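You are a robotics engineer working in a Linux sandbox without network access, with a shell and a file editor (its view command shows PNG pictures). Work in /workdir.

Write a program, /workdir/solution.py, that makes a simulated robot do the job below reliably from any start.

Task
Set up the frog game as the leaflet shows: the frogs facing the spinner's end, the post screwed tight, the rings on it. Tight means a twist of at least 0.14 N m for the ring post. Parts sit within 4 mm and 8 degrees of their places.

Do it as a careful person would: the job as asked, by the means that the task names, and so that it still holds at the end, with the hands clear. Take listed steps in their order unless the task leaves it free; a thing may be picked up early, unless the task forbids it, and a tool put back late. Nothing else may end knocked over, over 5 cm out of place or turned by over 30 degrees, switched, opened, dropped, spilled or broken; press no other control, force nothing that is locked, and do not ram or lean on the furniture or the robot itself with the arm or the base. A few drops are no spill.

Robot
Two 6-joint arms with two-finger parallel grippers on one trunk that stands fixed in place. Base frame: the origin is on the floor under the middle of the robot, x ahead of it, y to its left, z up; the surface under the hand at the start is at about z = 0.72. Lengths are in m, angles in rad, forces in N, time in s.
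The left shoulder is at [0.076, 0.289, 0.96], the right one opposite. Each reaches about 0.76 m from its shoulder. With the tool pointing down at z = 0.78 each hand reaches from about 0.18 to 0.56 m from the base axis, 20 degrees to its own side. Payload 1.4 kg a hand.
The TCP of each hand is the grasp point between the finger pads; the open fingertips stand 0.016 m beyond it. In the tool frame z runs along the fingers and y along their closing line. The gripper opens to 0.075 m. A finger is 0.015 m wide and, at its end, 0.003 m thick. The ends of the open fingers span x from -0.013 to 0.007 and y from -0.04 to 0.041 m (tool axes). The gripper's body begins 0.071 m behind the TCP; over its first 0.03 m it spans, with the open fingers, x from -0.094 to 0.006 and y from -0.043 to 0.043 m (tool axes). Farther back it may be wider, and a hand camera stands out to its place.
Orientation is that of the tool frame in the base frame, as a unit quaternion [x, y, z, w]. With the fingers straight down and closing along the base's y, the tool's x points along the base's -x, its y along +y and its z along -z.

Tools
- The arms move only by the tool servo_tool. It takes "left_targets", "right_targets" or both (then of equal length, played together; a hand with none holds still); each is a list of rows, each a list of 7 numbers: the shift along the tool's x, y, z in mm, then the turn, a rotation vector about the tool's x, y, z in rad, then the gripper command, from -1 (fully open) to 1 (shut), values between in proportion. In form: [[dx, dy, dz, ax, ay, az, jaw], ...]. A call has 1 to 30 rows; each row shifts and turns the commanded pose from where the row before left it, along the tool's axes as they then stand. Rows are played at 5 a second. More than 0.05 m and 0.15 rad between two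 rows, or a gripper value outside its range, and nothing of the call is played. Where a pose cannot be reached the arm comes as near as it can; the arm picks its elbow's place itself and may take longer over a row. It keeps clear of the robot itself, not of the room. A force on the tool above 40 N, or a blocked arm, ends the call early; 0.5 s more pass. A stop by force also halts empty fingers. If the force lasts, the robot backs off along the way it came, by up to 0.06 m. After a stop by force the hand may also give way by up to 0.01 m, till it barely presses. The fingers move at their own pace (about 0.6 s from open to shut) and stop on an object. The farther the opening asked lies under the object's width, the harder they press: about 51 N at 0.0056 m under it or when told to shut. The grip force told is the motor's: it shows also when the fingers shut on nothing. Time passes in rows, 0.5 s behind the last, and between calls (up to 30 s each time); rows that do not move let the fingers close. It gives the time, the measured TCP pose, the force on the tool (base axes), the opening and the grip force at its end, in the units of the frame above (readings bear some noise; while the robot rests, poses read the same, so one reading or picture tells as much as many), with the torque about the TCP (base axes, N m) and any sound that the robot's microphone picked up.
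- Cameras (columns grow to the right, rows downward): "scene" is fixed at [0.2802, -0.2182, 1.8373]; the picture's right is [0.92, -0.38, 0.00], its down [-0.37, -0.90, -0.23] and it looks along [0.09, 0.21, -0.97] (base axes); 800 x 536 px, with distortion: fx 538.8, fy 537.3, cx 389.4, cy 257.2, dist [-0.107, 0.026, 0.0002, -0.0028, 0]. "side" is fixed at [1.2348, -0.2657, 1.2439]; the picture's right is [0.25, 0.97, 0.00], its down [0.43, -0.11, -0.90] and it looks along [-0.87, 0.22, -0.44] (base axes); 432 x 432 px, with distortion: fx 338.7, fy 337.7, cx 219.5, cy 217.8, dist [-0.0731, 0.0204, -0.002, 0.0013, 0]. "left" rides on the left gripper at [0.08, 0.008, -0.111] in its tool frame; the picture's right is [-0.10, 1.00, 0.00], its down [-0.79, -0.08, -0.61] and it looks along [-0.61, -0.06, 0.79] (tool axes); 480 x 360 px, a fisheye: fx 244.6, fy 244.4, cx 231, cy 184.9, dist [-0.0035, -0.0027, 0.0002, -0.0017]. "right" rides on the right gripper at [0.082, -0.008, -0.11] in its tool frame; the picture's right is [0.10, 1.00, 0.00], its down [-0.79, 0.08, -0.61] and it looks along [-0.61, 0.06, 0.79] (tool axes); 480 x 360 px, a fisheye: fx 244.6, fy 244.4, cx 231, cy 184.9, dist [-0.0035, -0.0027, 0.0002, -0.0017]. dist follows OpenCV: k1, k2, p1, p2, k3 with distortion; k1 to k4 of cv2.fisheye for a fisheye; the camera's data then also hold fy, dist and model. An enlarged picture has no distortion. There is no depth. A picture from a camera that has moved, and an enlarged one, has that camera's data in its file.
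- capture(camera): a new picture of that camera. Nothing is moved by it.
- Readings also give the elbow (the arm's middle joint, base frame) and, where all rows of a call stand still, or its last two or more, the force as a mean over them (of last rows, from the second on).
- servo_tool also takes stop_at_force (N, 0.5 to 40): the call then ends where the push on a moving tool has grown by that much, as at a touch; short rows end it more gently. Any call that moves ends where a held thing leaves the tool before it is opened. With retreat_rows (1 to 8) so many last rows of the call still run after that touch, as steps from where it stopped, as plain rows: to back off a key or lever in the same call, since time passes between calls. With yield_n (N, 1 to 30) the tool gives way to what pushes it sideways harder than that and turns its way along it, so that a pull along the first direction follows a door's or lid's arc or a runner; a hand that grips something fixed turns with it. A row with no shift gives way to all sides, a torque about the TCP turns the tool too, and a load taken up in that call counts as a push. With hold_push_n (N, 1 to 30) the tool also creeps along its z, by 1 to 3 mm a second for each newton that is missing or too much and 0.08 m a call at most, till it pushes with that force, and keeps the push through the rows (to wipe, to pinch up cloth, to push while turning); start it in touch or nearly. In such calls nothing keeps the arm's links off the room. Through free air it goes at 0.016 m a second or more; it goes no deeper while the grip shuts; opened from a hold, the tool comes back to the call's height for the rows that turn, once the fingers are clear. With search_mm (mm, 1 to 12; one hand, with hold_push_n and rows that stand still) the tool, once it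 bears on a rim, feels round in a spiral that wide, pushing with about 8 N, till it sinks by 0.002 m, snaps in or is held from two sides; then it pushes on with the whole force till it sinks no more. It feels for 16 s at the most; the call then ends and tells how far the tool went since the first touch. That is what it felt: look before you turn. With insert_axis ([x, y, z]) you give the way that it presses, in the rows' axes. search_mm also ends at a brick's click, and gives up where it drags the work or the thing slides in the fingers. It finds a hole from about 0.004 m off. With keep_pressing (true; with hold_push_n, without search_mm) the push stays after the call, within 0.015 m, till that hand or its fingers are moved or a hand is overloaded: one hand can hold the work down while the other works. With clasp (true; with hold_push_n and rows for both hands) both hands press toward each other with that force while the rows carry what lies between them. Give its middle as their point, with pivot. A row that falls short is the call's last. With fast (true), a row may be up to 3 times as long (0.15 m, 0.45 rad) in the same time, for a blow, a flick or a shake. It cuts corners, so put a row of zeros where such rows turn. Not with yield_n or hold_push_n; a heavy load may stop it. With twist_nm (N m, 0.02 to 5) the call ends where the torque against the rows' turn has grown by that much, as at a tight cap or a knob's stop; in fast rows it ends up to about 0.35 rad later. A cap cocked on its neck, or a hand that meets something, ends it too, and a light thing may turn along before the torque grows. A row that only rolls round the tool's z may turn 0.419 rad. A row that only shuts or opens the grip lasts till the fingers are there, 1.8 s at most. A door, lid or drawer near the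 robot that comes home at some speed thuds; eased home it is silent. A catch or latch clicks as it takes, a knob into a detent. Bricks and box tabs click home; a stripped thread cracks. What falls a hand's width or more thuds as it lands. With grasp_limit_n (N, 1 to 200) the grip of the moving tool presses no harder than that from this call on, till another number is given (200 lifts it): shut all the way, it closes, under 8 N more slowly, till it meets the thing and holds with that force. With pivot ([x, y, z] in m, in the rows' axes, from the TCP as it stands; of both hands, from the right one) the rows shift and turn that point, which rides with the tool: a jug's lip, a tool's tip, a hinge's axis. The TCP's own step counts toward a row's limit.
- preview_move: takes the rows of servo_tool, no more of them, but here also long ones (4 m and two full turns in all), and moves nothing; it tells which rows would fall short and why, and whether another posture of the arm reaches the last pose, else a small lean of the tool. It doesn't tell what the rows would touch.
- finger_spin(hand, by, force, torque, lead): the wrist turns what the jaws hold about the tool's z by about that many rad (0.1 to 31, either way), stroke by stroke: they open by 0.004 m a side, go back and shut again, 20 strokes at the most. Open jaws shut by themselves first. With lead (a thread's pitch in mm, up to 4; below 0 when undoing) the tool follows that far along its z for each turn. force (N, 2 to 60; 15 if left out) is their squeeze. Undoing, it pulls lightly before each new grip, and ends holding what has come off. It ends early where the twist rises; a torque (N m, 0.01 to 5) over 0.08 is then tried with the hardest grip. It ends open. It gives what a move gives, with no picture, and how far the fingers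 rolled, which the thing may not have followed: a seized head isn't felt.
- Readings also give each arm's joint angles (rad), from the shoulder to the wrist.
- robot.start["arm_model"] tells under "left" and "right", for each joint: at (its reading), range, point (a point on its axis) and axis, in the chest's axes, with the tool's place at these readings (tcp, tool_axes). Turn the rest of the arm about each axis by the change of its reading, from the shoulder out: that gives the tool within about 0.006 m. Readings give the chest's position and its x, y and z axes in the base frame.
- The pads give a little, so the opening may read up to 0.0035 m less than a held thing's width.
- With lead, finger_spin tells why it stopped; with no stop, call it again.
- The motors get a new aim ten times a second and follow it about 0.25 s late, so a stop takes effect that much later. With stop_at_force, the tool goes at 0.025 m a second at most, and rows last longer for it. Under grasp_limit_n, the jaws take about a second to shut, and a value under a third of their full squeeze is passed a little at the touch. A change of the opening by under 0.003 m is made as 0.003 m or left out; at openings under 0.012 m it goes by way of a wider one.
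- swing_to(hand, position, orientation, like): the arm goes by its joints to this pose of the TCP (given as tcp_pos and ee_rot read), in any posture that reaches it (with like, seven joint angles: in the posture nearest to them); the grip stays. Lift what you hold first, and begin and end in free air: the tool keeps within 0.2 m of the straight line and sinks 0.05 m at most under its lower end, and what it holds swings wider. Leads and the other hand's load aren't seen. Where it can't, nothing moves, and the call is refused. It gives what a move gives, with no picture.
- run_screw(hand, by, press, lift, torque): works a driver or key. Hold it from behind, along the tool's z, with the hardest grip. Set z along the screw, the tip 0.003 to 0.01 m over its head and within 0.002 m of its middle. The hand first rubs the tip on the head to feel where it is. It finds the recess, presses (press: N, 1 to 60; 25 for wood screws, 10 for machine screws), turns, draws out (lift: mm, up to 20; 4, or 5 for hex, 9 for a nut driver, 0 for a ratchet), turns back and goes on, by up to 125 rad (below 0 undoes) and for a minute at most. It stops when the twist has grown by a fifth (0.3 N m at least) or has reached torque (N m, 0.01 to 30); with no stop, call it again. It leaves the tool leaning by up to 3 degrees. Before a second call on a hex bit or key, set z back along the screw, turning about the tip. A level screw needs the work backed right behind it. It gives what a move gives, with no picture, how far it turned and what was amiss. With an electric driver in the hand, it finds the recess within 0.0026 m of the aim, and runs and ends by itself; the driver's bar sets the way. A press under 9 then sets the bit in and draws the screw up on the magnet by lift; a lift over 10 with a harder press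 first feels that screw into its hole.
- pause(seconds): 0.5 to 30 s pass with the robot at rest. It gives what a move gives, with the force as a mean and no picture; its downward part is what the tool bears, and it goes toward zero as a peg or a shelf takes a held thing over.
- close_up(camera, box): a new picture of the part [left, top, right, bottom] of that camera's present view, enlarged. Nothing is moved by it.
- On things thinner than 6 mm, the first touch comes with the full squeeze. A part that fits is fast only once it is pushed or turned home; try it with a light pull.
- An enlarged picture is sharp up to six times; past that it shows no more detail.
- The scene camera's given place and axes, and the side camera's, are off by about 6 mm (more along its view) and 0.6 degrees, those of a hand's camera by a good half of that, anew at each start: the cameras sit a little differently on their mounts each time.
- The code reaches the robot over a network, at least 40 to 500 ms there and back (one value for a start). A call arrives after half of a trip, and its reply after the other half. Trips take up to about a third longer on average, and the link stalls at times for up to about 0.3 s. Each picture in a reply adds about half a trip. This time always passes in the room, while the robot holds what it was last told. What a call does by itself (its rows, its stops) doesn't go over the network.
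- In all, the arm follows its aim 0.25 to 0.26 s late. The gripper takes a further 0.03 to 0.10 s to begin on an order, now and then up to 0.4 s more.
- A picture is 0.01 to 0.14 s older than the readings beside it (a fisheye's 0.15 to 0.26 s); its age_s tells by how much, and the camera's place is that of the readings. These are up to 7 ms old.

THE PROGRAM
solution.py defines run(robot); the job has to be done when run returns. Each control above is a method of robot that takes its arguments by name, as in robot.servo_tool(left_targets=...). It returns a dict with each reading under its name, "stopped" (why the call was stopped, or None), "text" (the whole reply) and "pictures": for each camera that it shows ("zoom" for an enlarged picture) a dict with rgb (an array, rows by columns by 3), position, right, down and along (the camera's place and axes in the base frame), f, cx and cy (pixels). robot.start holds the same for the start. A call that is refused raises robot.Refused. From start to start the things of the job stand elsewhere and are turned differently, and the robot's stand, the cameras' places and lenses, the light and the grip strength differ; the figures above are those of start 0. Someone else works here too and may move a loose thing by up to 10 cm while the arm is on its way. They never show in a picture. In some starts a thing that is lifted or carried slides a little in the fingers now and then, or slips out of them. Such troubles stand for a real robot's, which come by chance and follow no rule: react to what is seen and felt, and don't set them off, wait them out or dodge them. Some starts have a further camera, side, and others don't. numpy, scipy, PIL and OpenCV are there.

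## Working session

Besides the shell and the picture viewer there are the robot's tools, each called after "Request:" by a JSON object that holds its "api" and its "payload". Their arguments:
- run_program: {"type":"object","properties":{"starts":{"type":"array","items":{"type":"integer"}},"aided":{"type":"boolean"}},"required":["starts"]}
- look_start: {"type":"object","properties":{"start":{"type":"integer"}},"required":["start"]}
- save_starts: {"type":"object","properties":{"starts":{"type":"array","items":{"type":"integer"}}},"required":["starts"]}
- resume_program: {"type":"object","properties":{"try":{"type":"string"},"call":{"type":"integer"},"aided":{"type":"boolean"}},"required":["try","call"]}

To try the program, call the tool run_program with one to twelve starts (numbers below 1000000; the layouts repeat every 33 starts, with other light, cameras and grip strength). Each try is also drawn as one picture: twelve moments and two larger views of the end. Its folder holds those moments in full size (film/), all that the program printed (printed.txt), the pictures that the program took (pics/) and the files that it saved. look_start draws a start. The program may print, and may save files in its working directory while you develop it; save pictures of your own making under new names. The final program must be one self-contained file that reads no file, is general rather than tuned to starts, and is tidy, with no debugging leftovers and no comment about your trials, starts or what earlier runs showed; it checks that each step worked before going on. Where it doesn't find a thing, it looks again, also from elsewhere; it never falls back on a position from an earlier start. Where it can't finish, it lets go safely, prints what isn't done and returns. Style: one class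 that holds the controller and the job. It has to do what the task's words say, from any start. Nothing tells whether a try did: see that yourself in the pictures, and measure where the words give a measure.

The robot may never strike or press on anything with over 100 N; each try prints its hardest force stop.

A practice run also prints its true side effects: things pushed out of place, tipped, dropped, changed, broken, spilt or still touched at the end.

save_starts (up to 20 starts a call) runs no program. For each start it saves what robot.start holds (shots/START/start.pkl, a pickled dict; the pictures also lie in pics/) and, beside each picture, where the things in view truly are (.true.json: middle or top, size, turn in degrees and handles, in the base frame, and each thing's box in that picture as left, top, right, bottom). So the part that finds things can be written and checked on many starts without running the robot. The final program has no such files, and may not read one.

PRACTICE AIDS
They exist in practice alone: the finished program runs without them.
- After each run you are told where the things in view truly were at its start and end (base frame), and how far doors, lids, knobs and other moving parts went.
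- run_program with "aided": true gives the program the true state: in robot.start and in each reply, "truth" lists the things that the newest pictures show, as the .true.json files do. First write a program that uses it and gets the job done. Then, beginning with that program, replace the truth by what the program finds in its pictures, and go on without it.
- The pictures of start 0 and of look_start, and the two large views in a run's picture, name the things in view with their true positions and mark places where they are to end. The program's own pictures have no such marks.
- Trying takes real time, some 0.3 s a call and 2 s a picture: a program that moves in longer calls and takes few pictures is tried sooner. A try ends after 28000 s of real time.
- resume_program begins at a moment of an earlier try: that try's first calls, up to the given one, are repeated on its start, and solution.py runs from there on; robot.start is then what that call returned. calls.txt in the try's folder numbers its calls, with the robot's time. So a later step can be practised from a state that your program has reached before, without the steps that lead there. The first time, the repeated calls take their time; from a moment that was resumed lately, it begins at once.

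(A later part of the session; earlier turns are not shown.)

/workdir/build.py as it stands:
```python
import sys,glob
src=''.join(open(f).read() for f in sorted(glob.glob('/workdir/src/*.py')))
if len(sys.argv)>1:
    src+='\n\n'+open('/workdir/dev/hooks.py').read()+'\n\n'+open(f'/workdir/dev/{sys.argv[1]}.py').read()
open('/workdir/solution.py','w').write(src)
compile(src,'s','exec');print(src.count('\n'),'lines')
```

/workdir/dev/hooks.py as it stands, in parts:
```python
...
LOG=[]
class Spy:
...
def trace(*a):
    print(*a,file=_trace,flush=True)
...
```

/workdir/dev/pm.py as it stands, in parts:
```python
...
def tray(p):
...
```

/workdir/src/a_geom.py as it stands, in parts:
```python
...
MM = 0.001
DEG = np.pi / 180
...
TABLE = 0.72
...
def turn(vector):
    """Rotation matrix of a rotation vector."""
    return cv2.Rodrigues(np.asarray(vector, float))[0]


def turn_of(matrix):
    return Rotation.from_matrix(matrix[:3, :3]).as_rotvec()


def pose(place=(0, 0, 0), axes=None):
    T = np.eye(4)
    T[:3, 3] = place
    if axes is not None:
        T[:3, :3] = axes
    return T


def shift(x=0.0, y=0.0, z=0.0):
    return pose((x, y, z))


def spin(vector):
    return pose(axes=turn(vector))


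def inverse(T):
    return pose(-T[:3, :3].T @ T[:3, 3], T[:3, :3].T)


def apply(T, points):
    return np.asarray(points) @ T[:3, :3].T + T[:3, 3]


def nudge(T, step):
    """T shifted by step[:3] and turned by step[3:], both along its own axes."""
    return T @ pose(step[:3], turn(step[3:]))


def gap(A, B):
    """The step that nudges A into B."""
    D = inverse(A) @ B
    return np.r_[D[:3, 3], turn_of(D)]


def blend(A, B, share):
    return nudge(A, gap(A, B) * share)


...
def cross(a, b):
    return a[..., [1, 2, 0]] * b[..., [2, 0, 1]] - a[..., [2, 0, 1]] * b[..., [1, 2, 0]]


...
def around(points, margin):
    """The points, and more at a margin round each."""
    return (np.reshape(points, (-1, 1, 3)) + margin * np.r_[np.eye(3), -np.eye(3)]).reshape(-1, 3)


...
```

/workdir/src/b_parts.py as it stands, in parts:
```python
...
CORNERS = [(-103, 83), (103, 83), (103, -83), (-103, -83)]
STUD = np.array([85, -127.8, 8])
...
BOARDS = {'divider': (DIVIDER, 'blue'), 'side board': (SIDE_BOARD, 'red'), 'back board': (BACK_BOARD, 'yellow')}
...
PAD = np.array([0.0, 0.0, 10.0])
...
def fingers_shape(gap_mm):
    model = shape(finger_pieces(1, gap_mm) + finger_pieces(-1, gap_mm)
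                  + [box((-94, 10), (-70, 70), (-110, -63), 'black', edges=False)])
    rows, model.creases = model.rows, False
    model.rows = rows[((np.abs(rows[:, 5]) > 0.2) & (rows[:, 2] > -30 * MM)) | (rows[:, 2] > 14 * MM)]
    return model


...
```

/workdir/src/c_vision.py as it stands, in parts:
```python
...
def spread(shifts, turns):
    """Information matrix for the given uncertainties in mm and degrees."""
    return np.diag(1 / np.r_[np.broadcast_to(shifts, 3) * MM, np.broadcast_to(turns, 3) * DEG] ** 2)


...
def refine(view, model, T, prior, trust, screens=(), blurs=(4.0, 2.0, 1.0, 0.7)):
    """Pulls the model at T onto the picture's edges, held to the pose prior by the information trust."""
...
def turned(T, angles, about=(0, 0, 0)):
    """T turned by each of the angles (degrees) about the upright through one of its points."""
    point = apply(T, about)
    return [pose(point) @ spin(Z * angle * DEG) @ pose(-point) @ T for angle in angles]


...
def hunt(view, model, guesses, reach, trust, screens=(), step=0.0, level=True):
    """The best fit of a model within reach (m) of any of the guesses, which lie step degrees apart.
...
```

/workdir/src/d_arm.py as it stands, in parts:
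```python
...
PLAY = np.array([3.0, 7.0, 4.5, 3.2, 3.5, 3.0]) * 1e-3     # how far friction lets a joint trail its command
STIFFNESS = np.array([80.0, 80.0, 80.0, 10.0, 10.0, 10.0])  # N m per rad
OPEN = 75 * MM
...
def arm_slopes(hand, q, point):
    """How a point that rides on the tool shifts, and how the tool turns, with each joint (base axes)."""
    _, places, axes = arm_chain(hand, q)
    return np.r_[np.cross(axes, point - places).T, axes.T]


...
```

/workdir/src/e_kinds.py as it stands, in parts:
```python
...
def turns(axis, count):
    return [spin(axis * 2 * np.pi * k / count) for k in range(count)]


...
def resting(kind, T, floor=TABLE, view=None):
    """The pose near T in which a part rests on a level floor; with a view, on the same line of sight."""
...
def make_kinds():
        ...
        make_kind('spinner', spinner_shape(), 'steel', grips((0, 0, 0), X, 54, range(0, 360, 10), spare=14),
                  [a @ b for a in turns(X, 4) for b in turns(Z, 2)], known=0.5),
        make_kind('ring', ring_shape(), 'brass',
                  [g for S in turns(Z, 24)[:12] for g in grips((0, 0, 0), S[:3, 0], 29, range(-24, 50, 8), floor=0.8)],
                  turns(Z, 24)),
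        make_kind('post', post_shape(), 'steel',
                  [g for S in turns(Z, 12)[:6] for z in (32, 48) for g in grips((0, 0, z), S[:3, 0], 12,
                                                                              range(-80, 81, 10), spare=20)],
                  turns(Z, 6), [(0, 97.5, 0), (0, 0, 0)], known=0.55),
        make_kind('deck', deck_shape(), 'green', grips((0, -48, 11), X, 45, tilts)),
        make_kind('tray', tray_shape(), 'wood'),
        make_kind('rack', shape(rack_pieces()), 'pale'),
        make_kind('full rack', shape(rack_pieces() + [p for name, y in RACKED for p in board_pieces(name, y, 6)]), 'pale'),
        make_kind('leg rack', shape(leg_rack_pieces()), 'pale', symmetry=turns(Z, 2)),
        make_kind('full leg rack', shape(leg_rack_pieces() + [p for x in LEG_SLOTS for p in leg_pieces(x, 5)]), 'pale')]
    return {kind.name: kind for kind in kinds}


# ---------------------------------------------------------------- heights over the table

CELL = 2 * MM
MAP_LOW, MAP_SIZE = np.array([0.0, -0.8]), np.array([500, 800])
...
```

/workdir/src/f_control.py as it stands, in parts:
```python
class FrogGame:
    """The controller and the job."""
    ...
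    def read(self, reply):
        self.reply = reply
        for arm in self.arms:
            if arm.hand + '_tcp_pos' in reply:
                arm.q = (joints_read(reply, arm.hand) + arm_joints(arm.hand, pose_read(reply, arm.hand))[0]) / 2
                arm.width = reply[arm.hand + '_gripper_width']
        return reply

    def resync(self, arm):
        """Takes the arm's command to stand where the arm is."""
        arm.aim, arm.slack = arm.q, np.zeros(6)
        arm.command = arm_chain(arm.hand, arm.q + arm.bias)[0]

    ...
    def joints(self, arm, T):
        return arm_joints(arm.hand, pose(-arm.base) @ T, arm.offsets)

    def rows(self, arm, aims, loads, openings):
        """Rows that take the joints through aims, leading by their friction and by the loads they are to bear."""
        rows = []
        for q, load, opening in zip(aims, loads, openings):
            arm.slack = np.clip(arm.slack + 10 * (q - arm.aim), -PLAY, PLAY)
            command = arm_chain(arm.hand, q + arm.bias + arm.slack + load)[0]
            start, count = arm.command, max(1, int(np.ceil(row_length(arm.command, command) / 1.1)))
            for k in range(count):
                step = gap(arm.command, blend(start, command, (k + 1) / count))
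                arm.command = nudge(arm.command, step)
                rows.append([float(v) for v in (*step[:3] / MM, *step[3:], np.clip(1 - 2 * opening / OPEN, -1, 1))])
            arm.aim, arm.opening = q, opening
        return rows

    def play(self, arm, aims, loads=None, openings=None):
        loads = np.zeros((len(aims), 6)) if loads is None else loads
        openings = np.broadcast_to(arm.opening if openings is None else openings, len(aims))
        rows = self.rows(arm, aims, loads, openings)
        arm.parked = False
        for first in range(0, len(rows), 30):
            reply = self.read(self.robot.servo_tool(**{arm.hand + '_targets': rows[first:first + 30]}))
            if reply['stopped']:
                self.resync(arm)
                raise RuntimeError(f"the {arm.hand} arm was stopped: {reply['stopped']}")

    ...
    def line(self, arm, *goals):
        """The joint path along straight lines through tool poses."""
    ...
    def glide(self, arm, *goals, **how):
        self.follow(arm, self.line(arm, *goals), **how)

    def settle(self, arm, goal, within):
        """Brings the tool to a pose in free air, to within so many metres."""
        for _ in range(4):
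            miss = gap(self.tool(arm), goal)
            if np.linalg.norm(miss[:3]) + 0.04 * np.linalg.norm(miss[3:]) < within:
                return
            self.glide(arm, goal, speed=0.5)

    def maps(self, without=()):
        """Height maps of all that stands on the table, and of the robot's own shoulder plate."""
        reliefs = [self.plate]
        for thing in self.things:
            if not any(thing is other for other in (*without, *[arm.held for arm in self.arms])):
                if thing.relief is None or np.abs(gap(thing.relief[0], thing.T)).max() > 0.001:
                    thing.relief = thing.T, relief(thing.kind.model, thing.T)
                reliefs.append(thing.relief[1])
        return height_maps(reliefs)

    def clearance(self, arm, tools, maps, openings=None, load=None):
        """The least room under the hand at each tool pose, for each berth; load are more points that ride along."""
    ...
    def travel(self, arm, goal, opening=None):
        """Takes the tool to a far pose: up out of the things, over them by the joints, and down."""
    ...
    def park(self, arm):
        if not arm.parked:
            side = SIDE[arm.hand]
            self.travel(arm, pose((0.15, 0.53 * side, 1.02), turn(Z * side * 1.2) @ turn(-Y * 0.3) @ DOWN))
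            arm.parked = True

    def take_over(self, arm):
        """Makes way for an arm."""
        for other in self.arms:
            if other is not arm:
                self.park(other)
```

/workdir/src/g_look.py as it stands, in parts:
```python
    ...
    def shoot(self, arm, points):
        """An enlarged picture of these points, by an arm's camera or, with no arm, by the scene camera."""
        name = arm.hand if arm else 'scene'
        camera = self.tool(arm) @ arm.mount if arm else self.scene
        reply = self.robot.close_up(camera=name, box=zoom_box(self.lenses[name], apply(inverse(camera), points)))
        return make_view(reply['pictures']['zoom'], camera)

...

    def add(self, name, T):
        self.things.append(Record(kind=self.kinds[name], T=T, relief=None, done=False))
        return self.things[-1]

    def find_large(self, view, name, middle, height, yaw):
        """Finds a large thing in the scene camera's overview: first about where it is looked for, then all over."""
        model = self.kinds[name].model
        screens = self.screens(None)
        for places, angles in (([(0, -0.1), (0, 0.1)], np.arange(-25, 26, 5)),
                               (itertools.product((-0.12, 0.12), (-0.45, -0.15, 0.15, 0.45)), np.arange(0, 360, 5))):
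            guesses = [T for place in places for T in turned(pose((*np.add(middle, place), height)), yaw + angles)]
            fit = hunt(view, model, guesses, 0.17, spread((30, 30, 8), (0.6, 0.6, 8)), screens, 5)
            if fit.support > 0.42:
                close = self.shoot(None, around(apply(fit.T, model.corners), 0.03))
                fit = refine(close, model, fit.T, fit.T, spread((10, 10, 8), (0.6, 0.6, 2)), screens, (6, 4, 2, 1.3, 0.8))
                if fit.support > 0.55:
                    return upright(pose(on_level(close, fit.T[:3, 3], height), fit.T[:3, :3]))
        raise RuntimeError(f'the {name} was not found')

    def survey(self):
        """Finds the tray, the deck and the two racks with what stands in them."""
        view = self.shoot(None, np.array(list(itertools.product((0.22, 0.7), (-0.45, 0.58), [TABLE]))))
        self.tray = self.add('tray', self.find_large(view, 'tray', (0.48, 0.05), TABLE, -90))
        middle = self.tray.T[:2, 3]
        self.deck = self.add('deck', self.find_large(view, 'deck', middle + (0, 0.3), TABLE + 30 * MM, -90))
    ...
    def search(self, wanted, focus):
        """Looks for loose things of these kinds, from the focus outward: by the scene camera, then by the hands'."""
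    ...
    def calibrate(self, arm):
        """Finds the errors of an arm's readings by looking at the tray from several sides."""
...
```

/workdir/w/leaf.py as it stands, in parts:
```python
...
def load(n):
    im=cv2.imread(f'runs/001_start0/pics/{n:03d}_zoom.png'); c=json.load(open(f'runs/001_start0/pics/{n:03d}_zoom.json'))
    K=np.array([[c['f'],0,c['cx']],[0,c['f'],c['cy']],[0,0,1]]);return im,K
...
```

```bash
cd /workdir; python3 - <<'E'
p='/workdir/src/e_kinds.py'
s=open(p).read()
s=s.replace(", known=0.55","")
s=s.replace('''# ---------------------------------------------------------------- heights over the table
''','''def at(x, y, z, yaw=0):
    return pose(np.array([x, y, z]) * MM, turn(Z * yaw * DEG))


# The leaflet's steps: the part, what it goes on, and its place there.
STEPS = ([('divider', 'tray', at(x, 0, 8, 90)) for x in (-32, 32)]
         + [('leg', 'tray', at(x, y, 8)) for x, y in CORNERS]
         + [('post', 'tray', at(*STUD)), ('deck', 'tray', at(0, 0, 96)), ('large frog', 'deck', at(0, 36, 0))]
         + [('small frog', 'deck', at(x, 40, 0)) for x in (-60, 60)]
         + [('spinner', 'deck', at(0, -48, 18.4)), ('back board', 'deck', at(0, 85, 0))]
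         + [('side board', 'deck', at(x, 0, 0, 90)) for x in (-103, 103)]
         + [('ring', 'tray', at(*STUD + Z * (13.4 + 9 * k))) for k in range(4)])

# How a part enters its socket: the depth and half of its foot in mm, and its lean along x and y in degrees.
ENTRIES = {'divider': (28, (91, 3), (1.2, 8)), 'back board': (20, (85, 3), (1.5, 8)), 'side board': (12, (65, 3), (2, 8)),
           'leg': (28, (9, 9), (5, 5)), 'large frog': (6, (22, 25), (2.5, 2.5)), 'small frog': (6, (15, 17), (3.5, 3.5))}


# ---------------------------------------------------------------- heights over the table
''')
open(p,'w').write(s)
p='/workdir/src/f_control.py'
s=open(p).read()
s=s.replace("arm.aim, arm.slack = arm.q, np.zeros(6)\n","arm.aim, arm.slack, arm.load, arm.force = arm.q, np.zeros(6), np.zeros(6), np.zeros(3)\n")
s=s.replace("10 * (q - arm.aim), -PLAY","10 * (q + load - arm.aim - arm.load), -PLAY")
s=s.replace("            arm.aim, arm.opening = q, opening\n","            arm.aim, arm.load, arm.opening = q, load, opening\n")
s=s.replace('''        rows = self.rows(arm, aims, loads, openings)
        arm.parked = False
''','''        self.send(arm, self.rows(arm, aims, loads, openings))

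    def send(self, arm, rows):
        arm.parked = False
''')
s=s.replace('''    def maps(self''','''    def jaws(self, arm, opening):
        arm.opening = opening
        self.send(arm, [[0.0] * 6 + [float(1 - 2 * opening / OPEN)]])

    def press(self, arm, point, *stages):
        """Takes the held part through stages, each a pose, a force that its point is to exert, and a count of rows."""
        aims, loads = [], []
        start, back = self.tool(arm, arm.aim) @ arm.grip, inverse(arm.grip)
        for goal, force, count in stages:
            for share in np.arange(1, count + 1) / count:
                T = blend(start, goal, share)
                aims.append(self.joints(arm, T @ back)[0])
                slopes = arm_slopes(arm.hand, aims[-1] + arm.offsets, apply(T, point) - arm.base)
                loads.append(slopes[:3].T @ (arm.force + share * (force - arm.force)) / STIFFNESS)
            start, arm.force = goal, force
        self.play(arm, aims, loads)

    def relax(self, arm, opening=None):
        """Takes all push off the arm where it stands, and then sets its jaws."""
        arm.aim, arm.slack, arm.load, arm.force = arm.q, np.zeros(6), np.zeros(6), np.zeros(3)
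        self.play(arm, [arm.q] * 2, openings=[arm.opening, arm.opening if opening is None else opening])

    def maps(self''')
open(p,'w').write(s)
p='/workdir/src/g_look.py'
s=open(p).read()
s=s.replace('''    def add(self, name, T):
        self.things.append(Record(kind=self.kinds[name], T=T, relief=None, done=False))
        return self.things[-1]
''','''    def add(self, name, T):
        self.things.append(Record(kind=self.kinds[name], T=T, relief=None, placed=name == 'tray'))
        return self.things[-1]

    def update(self, thing, seen, about):
        """Shifts and turns a thing on its level to where a point of it was seen; the game moves as one."""
        before, after = apply(thing.T, about), apply(seen, about)
        change = shift(*after[:2]) @ spin(Z * turn_of(seen @ thing.T.T)[2]) @ shift(*-before[:2])
        for other in self.things:
            if other is thing or (thing.placed and other.placed):
                other.T = change @ other.T

    def locate(self, arm, view, thing, reach, tilt=0.5):
        """Fits a standing thing within reach of where it is thought to be."""
        kind = thing.kind
        step = np.degrees(0.005 / kind.radius)
        count = int(min(reach / 0.008, 180 / step))
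        screens = self.screens(arm, [thing])
        fit = hunt(view, kind.model, turned(thing.T, step * np.arange(-count, count + 1), kind.middle), reach,
                   spread((5, 5, 1.5), (tilt, tilt, step)), screens, step)
        fit.good = fit.support > kind.known and fit.count > 25
        self.note('locate ' + kind.name, view, kind.model, fit, screens, off=gap(thing.T, fit.T) / ([MM] * 3 + [DEG] * 3))
        return fit
''')
open(p,'w').write(s)
E
cat > src/h_handle.py <<'E'
    # ------------------------------------------------------------ planning

    def rate(self, arm, tools, openings, lift, maps):
        """What it costs to work at each tool pose, coming from lift above it; infinite where the arm cannot."""
        room = np.minimum(self.joints(arm, tools)[1], self.joints(arm, shift(z=lift) @ tools)[1])
        costs = np.full(len(tools), np.inf)
        good = np.flatnonzero(room > 0.04)
        if len(good):
            free = self.clearance(arm, tools[good], maps, openings[good]) > 0
            costs[good] = np.where(free[0], 2.0 * ~free[1] + 0.5 * ~free[2] + 0.2 / room[good]
                                   + 2 * (1 + tools[good, 2, 2]), np.inf)
        return costs

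    def rate_places(self, arm, kind, places, lift, maps, grips=None, letting_go=False):
        """The cost of each grip (columns) at each place of a part (rows)."""
        grips = np.arange(len(kind.grips)) if grips is None else grips
        openings = kind.widths[grips] + LET_GO if letting_go else kind.openings[grips]
        tools = (np.asarray(places)[:, None] @ kind.grips[grips]).reshape(-1, 4, 4)
        return self.rate(arm, tools, np.tile(openings, len(places)), lift, maps).reshape(len(places), -1)

    def plan(self, thing, step):
        """The cheapest way to begin taking a thing to its place: straight there, or to a rest for a new grip."""
        kind, maps = thing.kind, self.maps([thing])
        goals = step.base.T @ step.place @ step.turns
        picks = [self.rate_places(arm, kind, [thing.T], HOVER, maps)[0] + kind.costs for arm in self.arms]
        puts = [self.rate_places(arm, kind, goals, step.lift, maps, letting_go=True) + step.costs for arm in self.arms]
        best = Record(cost=np.inf)
        for arm, pick, put in zip(self.arms, picks, puts):
            turn_index, grip = np.unravel_index(np.argmin(pick + put), put.shape)
            cost = pick[grip] + put[turn_index, grip] + 0.3 * arm.parked
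            if cost < best.cost:
                best = Record(cost=cost, thing=thing, arm=arm, grip=grip, turn=step.turns[turn_index], rest=None)
        if best.cost > 7 and kind.name not in (*BOARDS, 'deck'):
            best = min(best, self.plan_rest(thing, picks, [put.min(0) for put in puts], maps), key=lambda p: p.cost)
        return best

    def plan_rest(self, thing, picks, puts, maps):
        """The best place on the table to set a thing down, so that it can be taken again by a grip that suits."""
        kind = thing.kind
        spots = self.free_spots(thing)
        rests = np.array([pose(spot) @ S @ rest for spot in spots for S in turns(Z, 12) for rest in kind.rests])
        onward = np.full(len(rests), np.inf)
        for arm, put in zip(self.arms, puts):
            grips = np.argsort(put)[:min(np.isfinite(put).sum(), 24)]
            if len(grips) and len(rests):
                onward = np.minimum(onward, (self.rate_places(arm, kind, rests, HOVER, maps, grips) + put[grips]).min(1))
        chosen = np.argsort(onward)[:min(np.isfinite(onward).sum(), 150)]
        best = Record(cost=np.inf)
        for arm, pick in zip(self.arms, picks):
            grips = np.flatnonzero(np.isfinite(pick))
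            if len(grips) and len(chosen):
                costs = (self.rate_places(arm, kind, rests[chosen], HOVER, maps, grips, letting_go=True)
                         + pick[grips] + onward[chosen, None] + 2)
                k, g = np.unravel_index(np.argmin(costs), costs.shape)
                if costs[k, g] < best.cost:
                    best = Record(cost=costs[k, g], thing=thing, arm=arm, grip=grips[g], rest=rests[chosen[k]])
        return best

    def free_spots(self, thing):
        """Up to 14 roomy spots, well apart, on the part of the table where the kit was laid out."""
        taken = (self.maps([thing])[0] > TABLE + MM) | ~self.mat
        room = cv2.distanceTransform((~taken).astype(np.uint8), cv2.DIST_L2, 5) * CELL
        places = (np.indices(MAP_SIZE).transpose(1, 2, 0) + 0.5) * CELL + MAP_LOW
        worth = np.where(room > thing.kind.radius + 0.004, np.minimum(room, 0.07) + 0.1 - 0.1 * places[..., 0], 0)
        spots = []
        while len(spots) < 14 and worth.max() > 0:
            spot = places[np.unravel_index(np.argmax(worth), worth.shape)]
            worth[np.linalg.norm(places - spot, axis=2) < 0.05] = 0
            spots.append((*spot, TABLE))
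        return spots

    def mark_mat(self):
        """Notes the area among the things as they were found: that much is surely table."""
        corners = np.concatenate([apply(thing.T, thing.kind.model.corners)[:, :2] for thing in self.things])
        self.mat = np.zeros(MAP_SIZE, np.uint8)
        cv2.fillConvexPoly(self.mat, cv2.convexHull(((corners - MAP_LOW) / CELL).astype(np.int32)[:, ::-1].copy()), 1)
        self.mat = self.mat > 0

    # ------------------------------------------------------------ taking and setting down

    def reach_over(self, arm, T, lift):
        """A tool pose raised by lift, or by as much of it as the arm can."""
        tools = np.array([shift(z=z) @ T for z in np.linspace(lift, 0, 9)])
        return tools[np.argmax(self.joints(arm, tools)[1] > 0.03)]

    def take(self, plan):
        """Looks at a thing from over its grip and takes it; False if it lies otherwise than was planned for."""
        arm, thing = plan.arm, plan.thing
        kind = thing.kind
        grip, width, opening = kind.grips[plan.grip], kind.widths[plan.grip], kind.openings[plan.grip]
        lift = np.clip(apply(thing.T, kind.model.corners)[:, 2].max() + 0.012 - apply(thing.T @ grip, PAD * MM)[2],
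                       0.03, 0.065)
        hover = self.reach_over(arm, thing.T @ grip, lift)
        wide = max(opening, 60 * MM)
        self.take_over(arm)
        self.travel(arm, hover, wide if self.clearance(arm, hover[None], self.maps(), wide)[1] > 0 else opening)
        view = self.shoot(arm, around(apply(thing.T, kind.model.corners), 0.02))
        fit = self.locate(arm, view, thing, 0.014, 1.0)
        if not fit.good:
            raise RuntimeError(f'the {kind.name} is not where it was')
        moved = gap(thing.T @ grip, fit.T @ grip)
        self.update(thing, fit.T, grip[:3, 3])
        goal = fit.T @ grip
        if np.linalg.norm(moved[:3]) > 0.015 or np.linalg.norm(moved[3:]) > 0.15 or not np.isfinite(
                self.rate(arm, goal[None], np.array([opening]), 0.02, self.maps([thing]))[0]):
            return False
        self.glide(arm, pose(Z * (hover - goal)[2, 3]) @ goal, speed=0.5, opening=opening)
        self.glide(arm, goal, speed=0.4)
        self.settle(arm, goal, 1.3 * MM)
        self.note('at grip', miss=gap(goal, self.tool(arm)) / ([MM] * 3 + [DEG] * 3))
        self.jaws(arm, 0.0)
        self.note('shut', width=arm.width / MM, miss=gap(goal, self.tool(arm)) / ([MM] * 3 + [DEG] * 3))
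        if not -4 * MM < arm.width - width < 2 * MM:
            self.jaws(arm, opening)
            self.glide(arm, hover, speed=0.5)
            raise RuntimeError(f'the grip missed the {kind.name}')
        arm.grip = inverse(nudge(grip, gap(goal, self.tool(arm)) * (1, 0, 1, 0, 1, 0)))
        arm.held, arm.idle_bias, arm.held_width = thing, arm.bias, width
        thing.placed, thing.height = False, None
        arm.aim = arm.q
        self.glide(arm, self.reach_over(arm, self.tool(arm), 0.04), speed=0.35)
        return True

    def see_held(self, arm, view):
        """Corrects the pose of the held thing in the hand; the pads let it shift along them and turn about their line."""
        kind, tool = arm.held.kind, self.tool(arm)
        pad = apply(inverse(arm.grip), PAD * MM)
        slopes = np.eye(6)
        slopes[:3, 3:] = np.cross(np.eye(3), pad).T
        slopes = np.kron(np.eye(2), arm.grip[:3, :3]) @ slopes
        trust = slopes.T @ spread((1.5, 0.4, 1.5), (0.5, 1.2, 0.5)) @ slopes
        screens = [(fingers_shape(round(arm.width / MM * 2) / 2), tool)]
        T = tool @ arm.grip
        fit = refine(view, kind.model, T, T, trust, screens, (8, 5, 3, 2, 1.3, 0.8))
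        self.note('held ' + kind.name, view, kind.model, fit, screens, off=gap(T, fit.T) / ([MM] * 3 + [DEG] * 3))
        if fit.support > 0.45:
            arm.grip = inverse(tool) @ fit.T
        arm.held.T = tool @ arm.grip

    def let_go(self, arm, T):
        """Opens the hand round a thing that now rests at T, and rises clear of it."""
        thing, arm.held, arm.bias = arm.held, None, arm.idle_bias
        thing.T = T
        self.relax(arm, min(arm.held_width + LET_GO, OPEN))
        lift = apply(T, thing.kind.model.corners)[:, 2].max() + 0.015 - apply(self.tool(arm), PAD * MM)[2]
        arm.aim = arm.q
        self.glide(arm, self.reach_over(arm, self.tool(arm), np.clip(lift, 0.03, 0.07)), speed=0.4)

    def set_down(self, arm, T):
        """Stands the held thing on the table at T."""
        kind = arm.held.kind
        self.travel(arm, shift(z=0.02) @ T @ inverse(arm.grip))
        self.see_held(arm, self.shoot(arm, around(apply(self.tool(arm) @ arm.grip, kind.model.corners), 0.015)))
        self.glide(arm, shift(z=0.006) @ T @ inverse(arm.grip), speed=0.3)
        self.press(arm, kind.middle, (T, 0 * Z, 2), (T, -1.5 * Z, 2))
        self.let_go(arm, resting(kind, self.tool(arm) @ arm.grip))

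    # ------------------------------------------------------------ putting parts in

    def aim_at(self, arm, step, turn_, over):
        """Looks at the held part and at its place, and brings it to over(place); gives the place as this arm sees it."""
        kind = arm.held.kind
        goal = step.base.T @ step.place @ turn_
        for _ in range(3):
            held = apply(self.tool(arm) @ arm.grip, kind.model.corners)
            view = self.shoot(arm, np.r_[held, around(apply(goal, kind.model.corners), 0.03)])
            self.see_held(arm, view)
            fit = self.locate(arm, view, step.base, 0.01, 0.3)
            if not fit.good:
                raise RuntimeError(f'the place of the {kind.name} is not seen')
            self.update(step.base, fit.T, step.place[:3, 3])
            goal = fit.T @ step.place @ turn_
            tool = over(goal) @ inverse(arm.grip)
            way = np.linalg.norm((tool - self.tool(arm))[:2, 3])
            self.glide(arm, tool, speed=0.4)
            if way < 5 * MM:
                break
        self.settle(arm, tool, 1.5 * MM)
        return goal

    def insert(self, arm, step, turn_, attempt):
        """Puts the held part into its socket corner first: it leans, lands short, slides home and straightens."""
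        kind = arm.held.kind
        depth, half, lean = ENTRIES[kind.name]
        depth, half, lean = depth * MM, np.array(half) * MM, np.array(lean) * DEG

        def entering(goal, sides, back, height, share=1.0):
            corner = np.r_[sides * half, 0]
            tilt = spin(share * np.array([-sides[1] * lean[1], sides[0] * lean[0], 0]))
            return goal @ pose(corner + np.r_[-sides * back, height]) @ tilt @ pose(-corner)

        goal = step.base.T @ step.place @ turn_
        ways = np.array(list(itertools.product((1, -1), repeat=2)))
        tools = np.array([entering(goal, sides, SHORT, depth) @ inverse(arm.grip) for sides in ways])
        costs = self.rate(arm, tools, np.full(4, arm.width), 0.01, self.maps())
        sides = ways[np.argsort(costs)[attempt % max(1, np.isfinite(costs).sum())]]
        self.travel(arm, entering(goal, sides, SHORT, depth + 0.012) @ inverse(arm.grip))
        goal = self.aim_at(arm, step, turn_, lambda place: entering(place, sides, SHORT, depth + 0.005))
        push, foot = goal[:3, :2] @ sides, np.zeros(3)

        def tell(tag):
            self.note(tag, at=gap(goal, self.tool(arm) @ arm.grip) / ([MM] * 3 + [DEG] * 3), sides=sides)
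        tell('over')
        first = min(depth - 1.5 * MM, 7 * MM)
        self.press(arm, foot, (entering(goal, sides, SHORT, depth - MM), 0 * Z, 2),
                   (entering(goal, sides, SHORT, depth - 2 * MM), -1.0 * Z, 2))
        tell('landed')
        self.press(arm, foot, (entering(goal, sides, 0, depth - 3 * MM), 1.2 * push - 1.0 * Z, 5))
        tell('slid')
        self.press(arm, foot, (entering(goal, sides, 0, depth - first, 0.0), 0.8 * push - 1.5 * Z, 5))
        tell('straight')
        if (inverse(goal) @ self.tool(arm) @ arm.grip)[2, 3] < depth - 2.5 * MM:
            self.press(arm, foot, (goal, -1.5 * Z, int(depth / 0.006) + 1), (goal, -3 * Z, 2))
            tell('home')
            if (inverse(goal) @ self.tool(arm) @ arm.grip)[2, 3] < max(4 * MM, depth / 4):
                return True
        self.relax(arm)
        self.glide(arm, shift(z=depth + 0.01) @ goal @ inverse(arm.grip), speed=0.3)
        return False

E
cat > src/i_job.py <<'E'
    # ------------------------------------------------------------ the job

    def make_step(self, name, base, place):
        kind = self.kinds[name]
        depth = ENTRIES[name][0] * MM if name in ENTRIES else 0.015
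        return Record(kind=kind, base={'tray': self.tray, 'deck': self.deck}[base], place=place, turns=kind.symmetry,
                      lift=depth + 0.012, costs=np.zeros(len(kind.grips)))

    def fetch(self, step):
        """Gets a part for a step into a hand, with a grip that serves at its place."""
        for _ in range(6):
            loose = [thing for thing in self.things if thing.kind is step.kind and not thing.placed]
            plan = min((self.plan(thing, step) for thing in loose), key=lambda plan: plan.cost)
            if not np.isfinite(plan.cost):
                raise RuntimeError(f'no way was found to take the {step.kind.name} to its place')
            self.note('plan ' + step.kind.name, hand=plan.arm.hand, cost=plan.cost, rest=plan.rest is not None,
                      tilt=np.degrees(np.arccos(-(plan.thing.T @ step.kind.grips[plan.grip])[2, 2])))
            if self.take(plan):
                if plan.rest is None:
                    return plan
                self.set_down(plan.arm, plan.rest)
        raise RuntimeError(f'the {step.kind.name} could not be taken')

    def do_step(self, step):
        plan = self.fetch(step)
        arm, thing = plan.arm, plan.thing
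        for attempt in range(4):
            if self.insert(arm, step, plan.turn, attempt):
                break
        else:
            raise RuntimeError(f'the {step.kind.name} did not go in')
        self.let_go(arm, step.base.T @ step.place @ plan.turn)
        thing.placed = True

    def prepare(self):
        for arm in self.arms:
            self.park(arm)
        self.survey()
        self.search(['ring'] * 4 + ['small frog'] * 2 + ['large frog', 'post', 'spinner'], self.tray.T[:2, 3] - (0.05, 0.27))
        self.mark_mat()
        for arm in self.arms:
            self.calibrate(arm)

E
python3 - <<'E'
p='/workdir/src/e_kinds.py'
s=open(p).read()
s=s.replace('''# How a part enters''','''HOVER, LET_GO, SHORT = 35 * MM, 10 * MM, 3.5 * MM

# How a part enters''')
open(p,'w').write(s)
E
cat >> dev/hooks.py <<'E'
import glob as _glob, io as _io, os as _os, traceback as _tb
class _P(_pickle.Pickler):
    def persistent_id(s,o):
        return s.ids.get(id(o))
class _U(_pickle.Unpickler):
    def persistent_load(s,k): return s.kinds[k]
def checkpoint(g,tag):
    st={k:v for k,v in vars(g).items() if k not in('robot','kinds')};st['reply']={k:v for k,v in g.reply.items() if k!='pictures'}
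    with open(f"ck_{g.robot.n:04d}_{tag}_{g.reply['clock']:.2f}.pkl",'wb') as f:
        p=_P(f);p.ids={id(k):n for n,k in g.kinds.items()};p.dump((g.robot.n,tag,st))
    _pickle.dump(LOG,open('log.pkl','wb'));trace(f'== checkpoint {tag} call {g.robot.n} cpu {_time.process_time():.0f}')
def begin(robot):
    spy=Spy(robot);clock=robot.start.get('clock',0)
    if clock>0:
        s=_os.getcwd().split('_start')[-1].split('_')[0]
        f=sorted(_glob.glob(f'/workdir/runs/*_start{s}*/ck_*_{clock:.2f}.pkl'))[-1]
        g=FrogGame.__new__(FrogGame);g.robot=spy;g.kinds=make_kinds()
        u=_U(open(f,'rb'));u.kinds=g.kinds;spy.n,tag,st=u.load();vars(g).update(st);spy.game=g;trace('resumed',f)
        return g,tag
    g=FrogGame(spy);spy.game=g
    return g,None
E
cat > dev/p3.py <<'E'
STOP=6
def run(robot):
    g,tag=begin(robot)
    try:
        if tag is None:g.prepare();tag=0;checkpoint(g,0)
        for k in range(tag,STOP):
            g.do_step(g.make_step(*STEPS[k]));checkpoint(g,k+1)
    except RuntimeError as e: print('FAILED',e);trace(_tb.format_exc())
    finally:_pickle.dump(LOG,open('log.pkl','wb'))
E
python3 build.py p3
```

```text
1683 lines
```

Request:
{"api": "run_program", "payload": {"starts": [0]}}

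```text
start 0: the program ran to its end; ended at 271 s after 159 calls; force stops 0; side effects: rana leg3 is still touched; picture: runs/013_start0/film.png
truly, at the start (base frame, m): green game deck middle [0.474, 0.294, 0.76], turned -96.0 degrees; blue lane divider middle [0.555, -0.171, 0.748], turned -13.0 degrees; red side board middle [0.538, -0.245, 0.763], turned -13.0 degrees; blue lane divider middle [0.546, -0.208, 0.748], turned -13.0 degrees; red side board middle [0.529, -0.282, 0.763], turned -13.0 degrees; yellow back board middle [0.521, -0.319, 0.783], turned -13.0 degrees; game leg middle [0.284, 0.327, 0.77], turned -82.0 degrees; game leg middle [0.291, 0.275, 0.77], turned -82.0 degrees; game leg middle [0.298, 0.224, 0.77], turned -82.0 degrees; game leg middle [0.305, 0.172, 0.77], turned -82.0 degrees; large brass frog middle [0.628, -0.41, 0.749], turned 162.0 degrees; small brass frog middle [0.416, -0.392, 0.742], turned 47.0 degrees; small brass frog middle [0.408, -0.178, 0.742], turned -52.0 degrees; paddle spinner middle [0.341, -0.357, 0.73], turned -96.0 degrees; brass throwing ring middle [0.332, -0.254, 0.724], turned -20.0 degrees; brass throwing ring middle [0.554, -0.459, 0.724], turned -103.0 degrees
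truly, at the end (base frame, m): green game deck middle [0.474, 0.294, 0.76], turned -96.0 degrees; blue lane divider middle [0.46, -0.032, 0.766], turned 0.0 degrees; red side board middle [0.538, -0.247, 0.763], turned -13.0 degrees; blue lane divider middle [0.455, 0.031, 0.752], turned 0.0 degrees; red side board middle [0.529, -0.283, 0.763], turned -13.0 degrees; yellow back board middle [0.521, -0.321, 0.783], turned -13.0 degrees; game leg middle [0.284, 0.327, 0.77], turned -82.0 degrees; game leg middle [0.291, 0.275, 0.77], turned -82.0 degrees; game leg middle [0.298, 0.224, 0.77], turned -82.0 degrees; game leg middle [0.54, 0.099, 0.826], turned 0.0 degrees; large brass frog middle [0.628, -0.41, 0.749], turned 162.0 degrees; small brass frog middle [0.416, -0.392, 0.742], turned 47.0 degrees; small brass frog middle [0.408, -0.178, 0.742], turned -52.0 degrees; paddle spinner middle [0.341, -0.357, 0.73], turned -96.0 degrees; brass throwing ring middle [0.332, -0.254, 0.724], turned -20.0 degrees; brass throwing ring middle [0.554, -0.459, 0.724], turned -103.0 degrees
FAILED the leg did not go in
```

```bash
cd /workdir && ls && ls src dev w | head -100 && wc -l src/*.py dev/*.py && ls runs/013_start0 | head -80
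```

```text
build.py
dev
pics
runs
shots
solution.py
src
start0
w
dev:
__pycache__
base.py
core.py
fit.py
hooks.py
kin0.py
p1.py
p2.py
p3.py
pm.py

src:
a_geom.py
b_parts.py
c_vision.py
d_arm.py
e_kinds.py
f_control.py
g_look.py
h_handle.py
i_job.py

w:
an1.py
big.py
cal.pkl
cal2.pkl
deck.png
feas.py
fing.pkl
fing.py
fit1.py
fit2.py
fit3.py
fit4.py
fit5.py
fit6.py
fit7.py
fm.py
fr.py
fr2.py
fr3.py
frog.py
grip.py
l.txt
leaf.png
leaf.py
m1.png
m2.png
m3.png
mont.py
o.png
o.txt
parts1.py
parts2.py
plot.py
post.py
post2.py
rect.py
small.py
tl.py
top.py
tray.png
trays.pkl
   256 src/a_geom.py
   159 src/b_parts.py
   265 src/c_vision.py
    85 src/d_arm.py
   157 src/e_kinds.py
   197 src/f_control.py
   233 src/g_look.py
   220 src/h_handle.py
    43 src/i_job.py
    46 dev/base.py
     4 dev/core.py
    57 dev/fit.py
    55 dev/hooks.py
    27 dev/kin0.py
    25 dev/p1.py
    16 dev/p2.py
     9 dev/p3.py
    74 dev/pm.py
  1928 total
calls.txt
ck_0033_0_66.80.pkl
ck_0085_1_147.50.pkl
ck_0109_2_186.40.pkl
film
film.png
log.pkl
pics
printed.txt
solution.py
trace.txt
v0008.jpg
v0008.pkl
v0010.jpg
v0010.pkl
v0012.jpg
v0012.pkl
v0014.jpg
v0014.pkl
v0016.jpg
v0016.pkl
v0017.jpg
v0017.pkl
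v0019.jpg
v0019.pkl
v0021.jpg
v0021.pkl
v0024.jpg
v0024.pkl
v0026.jpg
v0026.pkl
v0028.jpg
v0028.pkl
v0029.jpg
v0029.pkl
v0031.jpg
v0031.pkl
v0033.jpg
v0033.pkl
v0035.jpg
v0035.pkl
v0041.jpg
v0041.pkl
v0050.jpg
v0050.pkl
v0063.jpg
v0063.pkl
v0074.jpg
v0074.pkl
v0087.jpg
v0087.pkl
v0093.jpg
v0093.pkl
v0102.jpg
v0102.pkl
v0112.jpg
v0112.pkl
v0118.jpg
v0118.pkl
v0127.jpg
v0127.pkl
v0137.jpg
v0137.pkl
v0147.jpg
v0147.pkl
v0149.jpg
v0149.pkl
```

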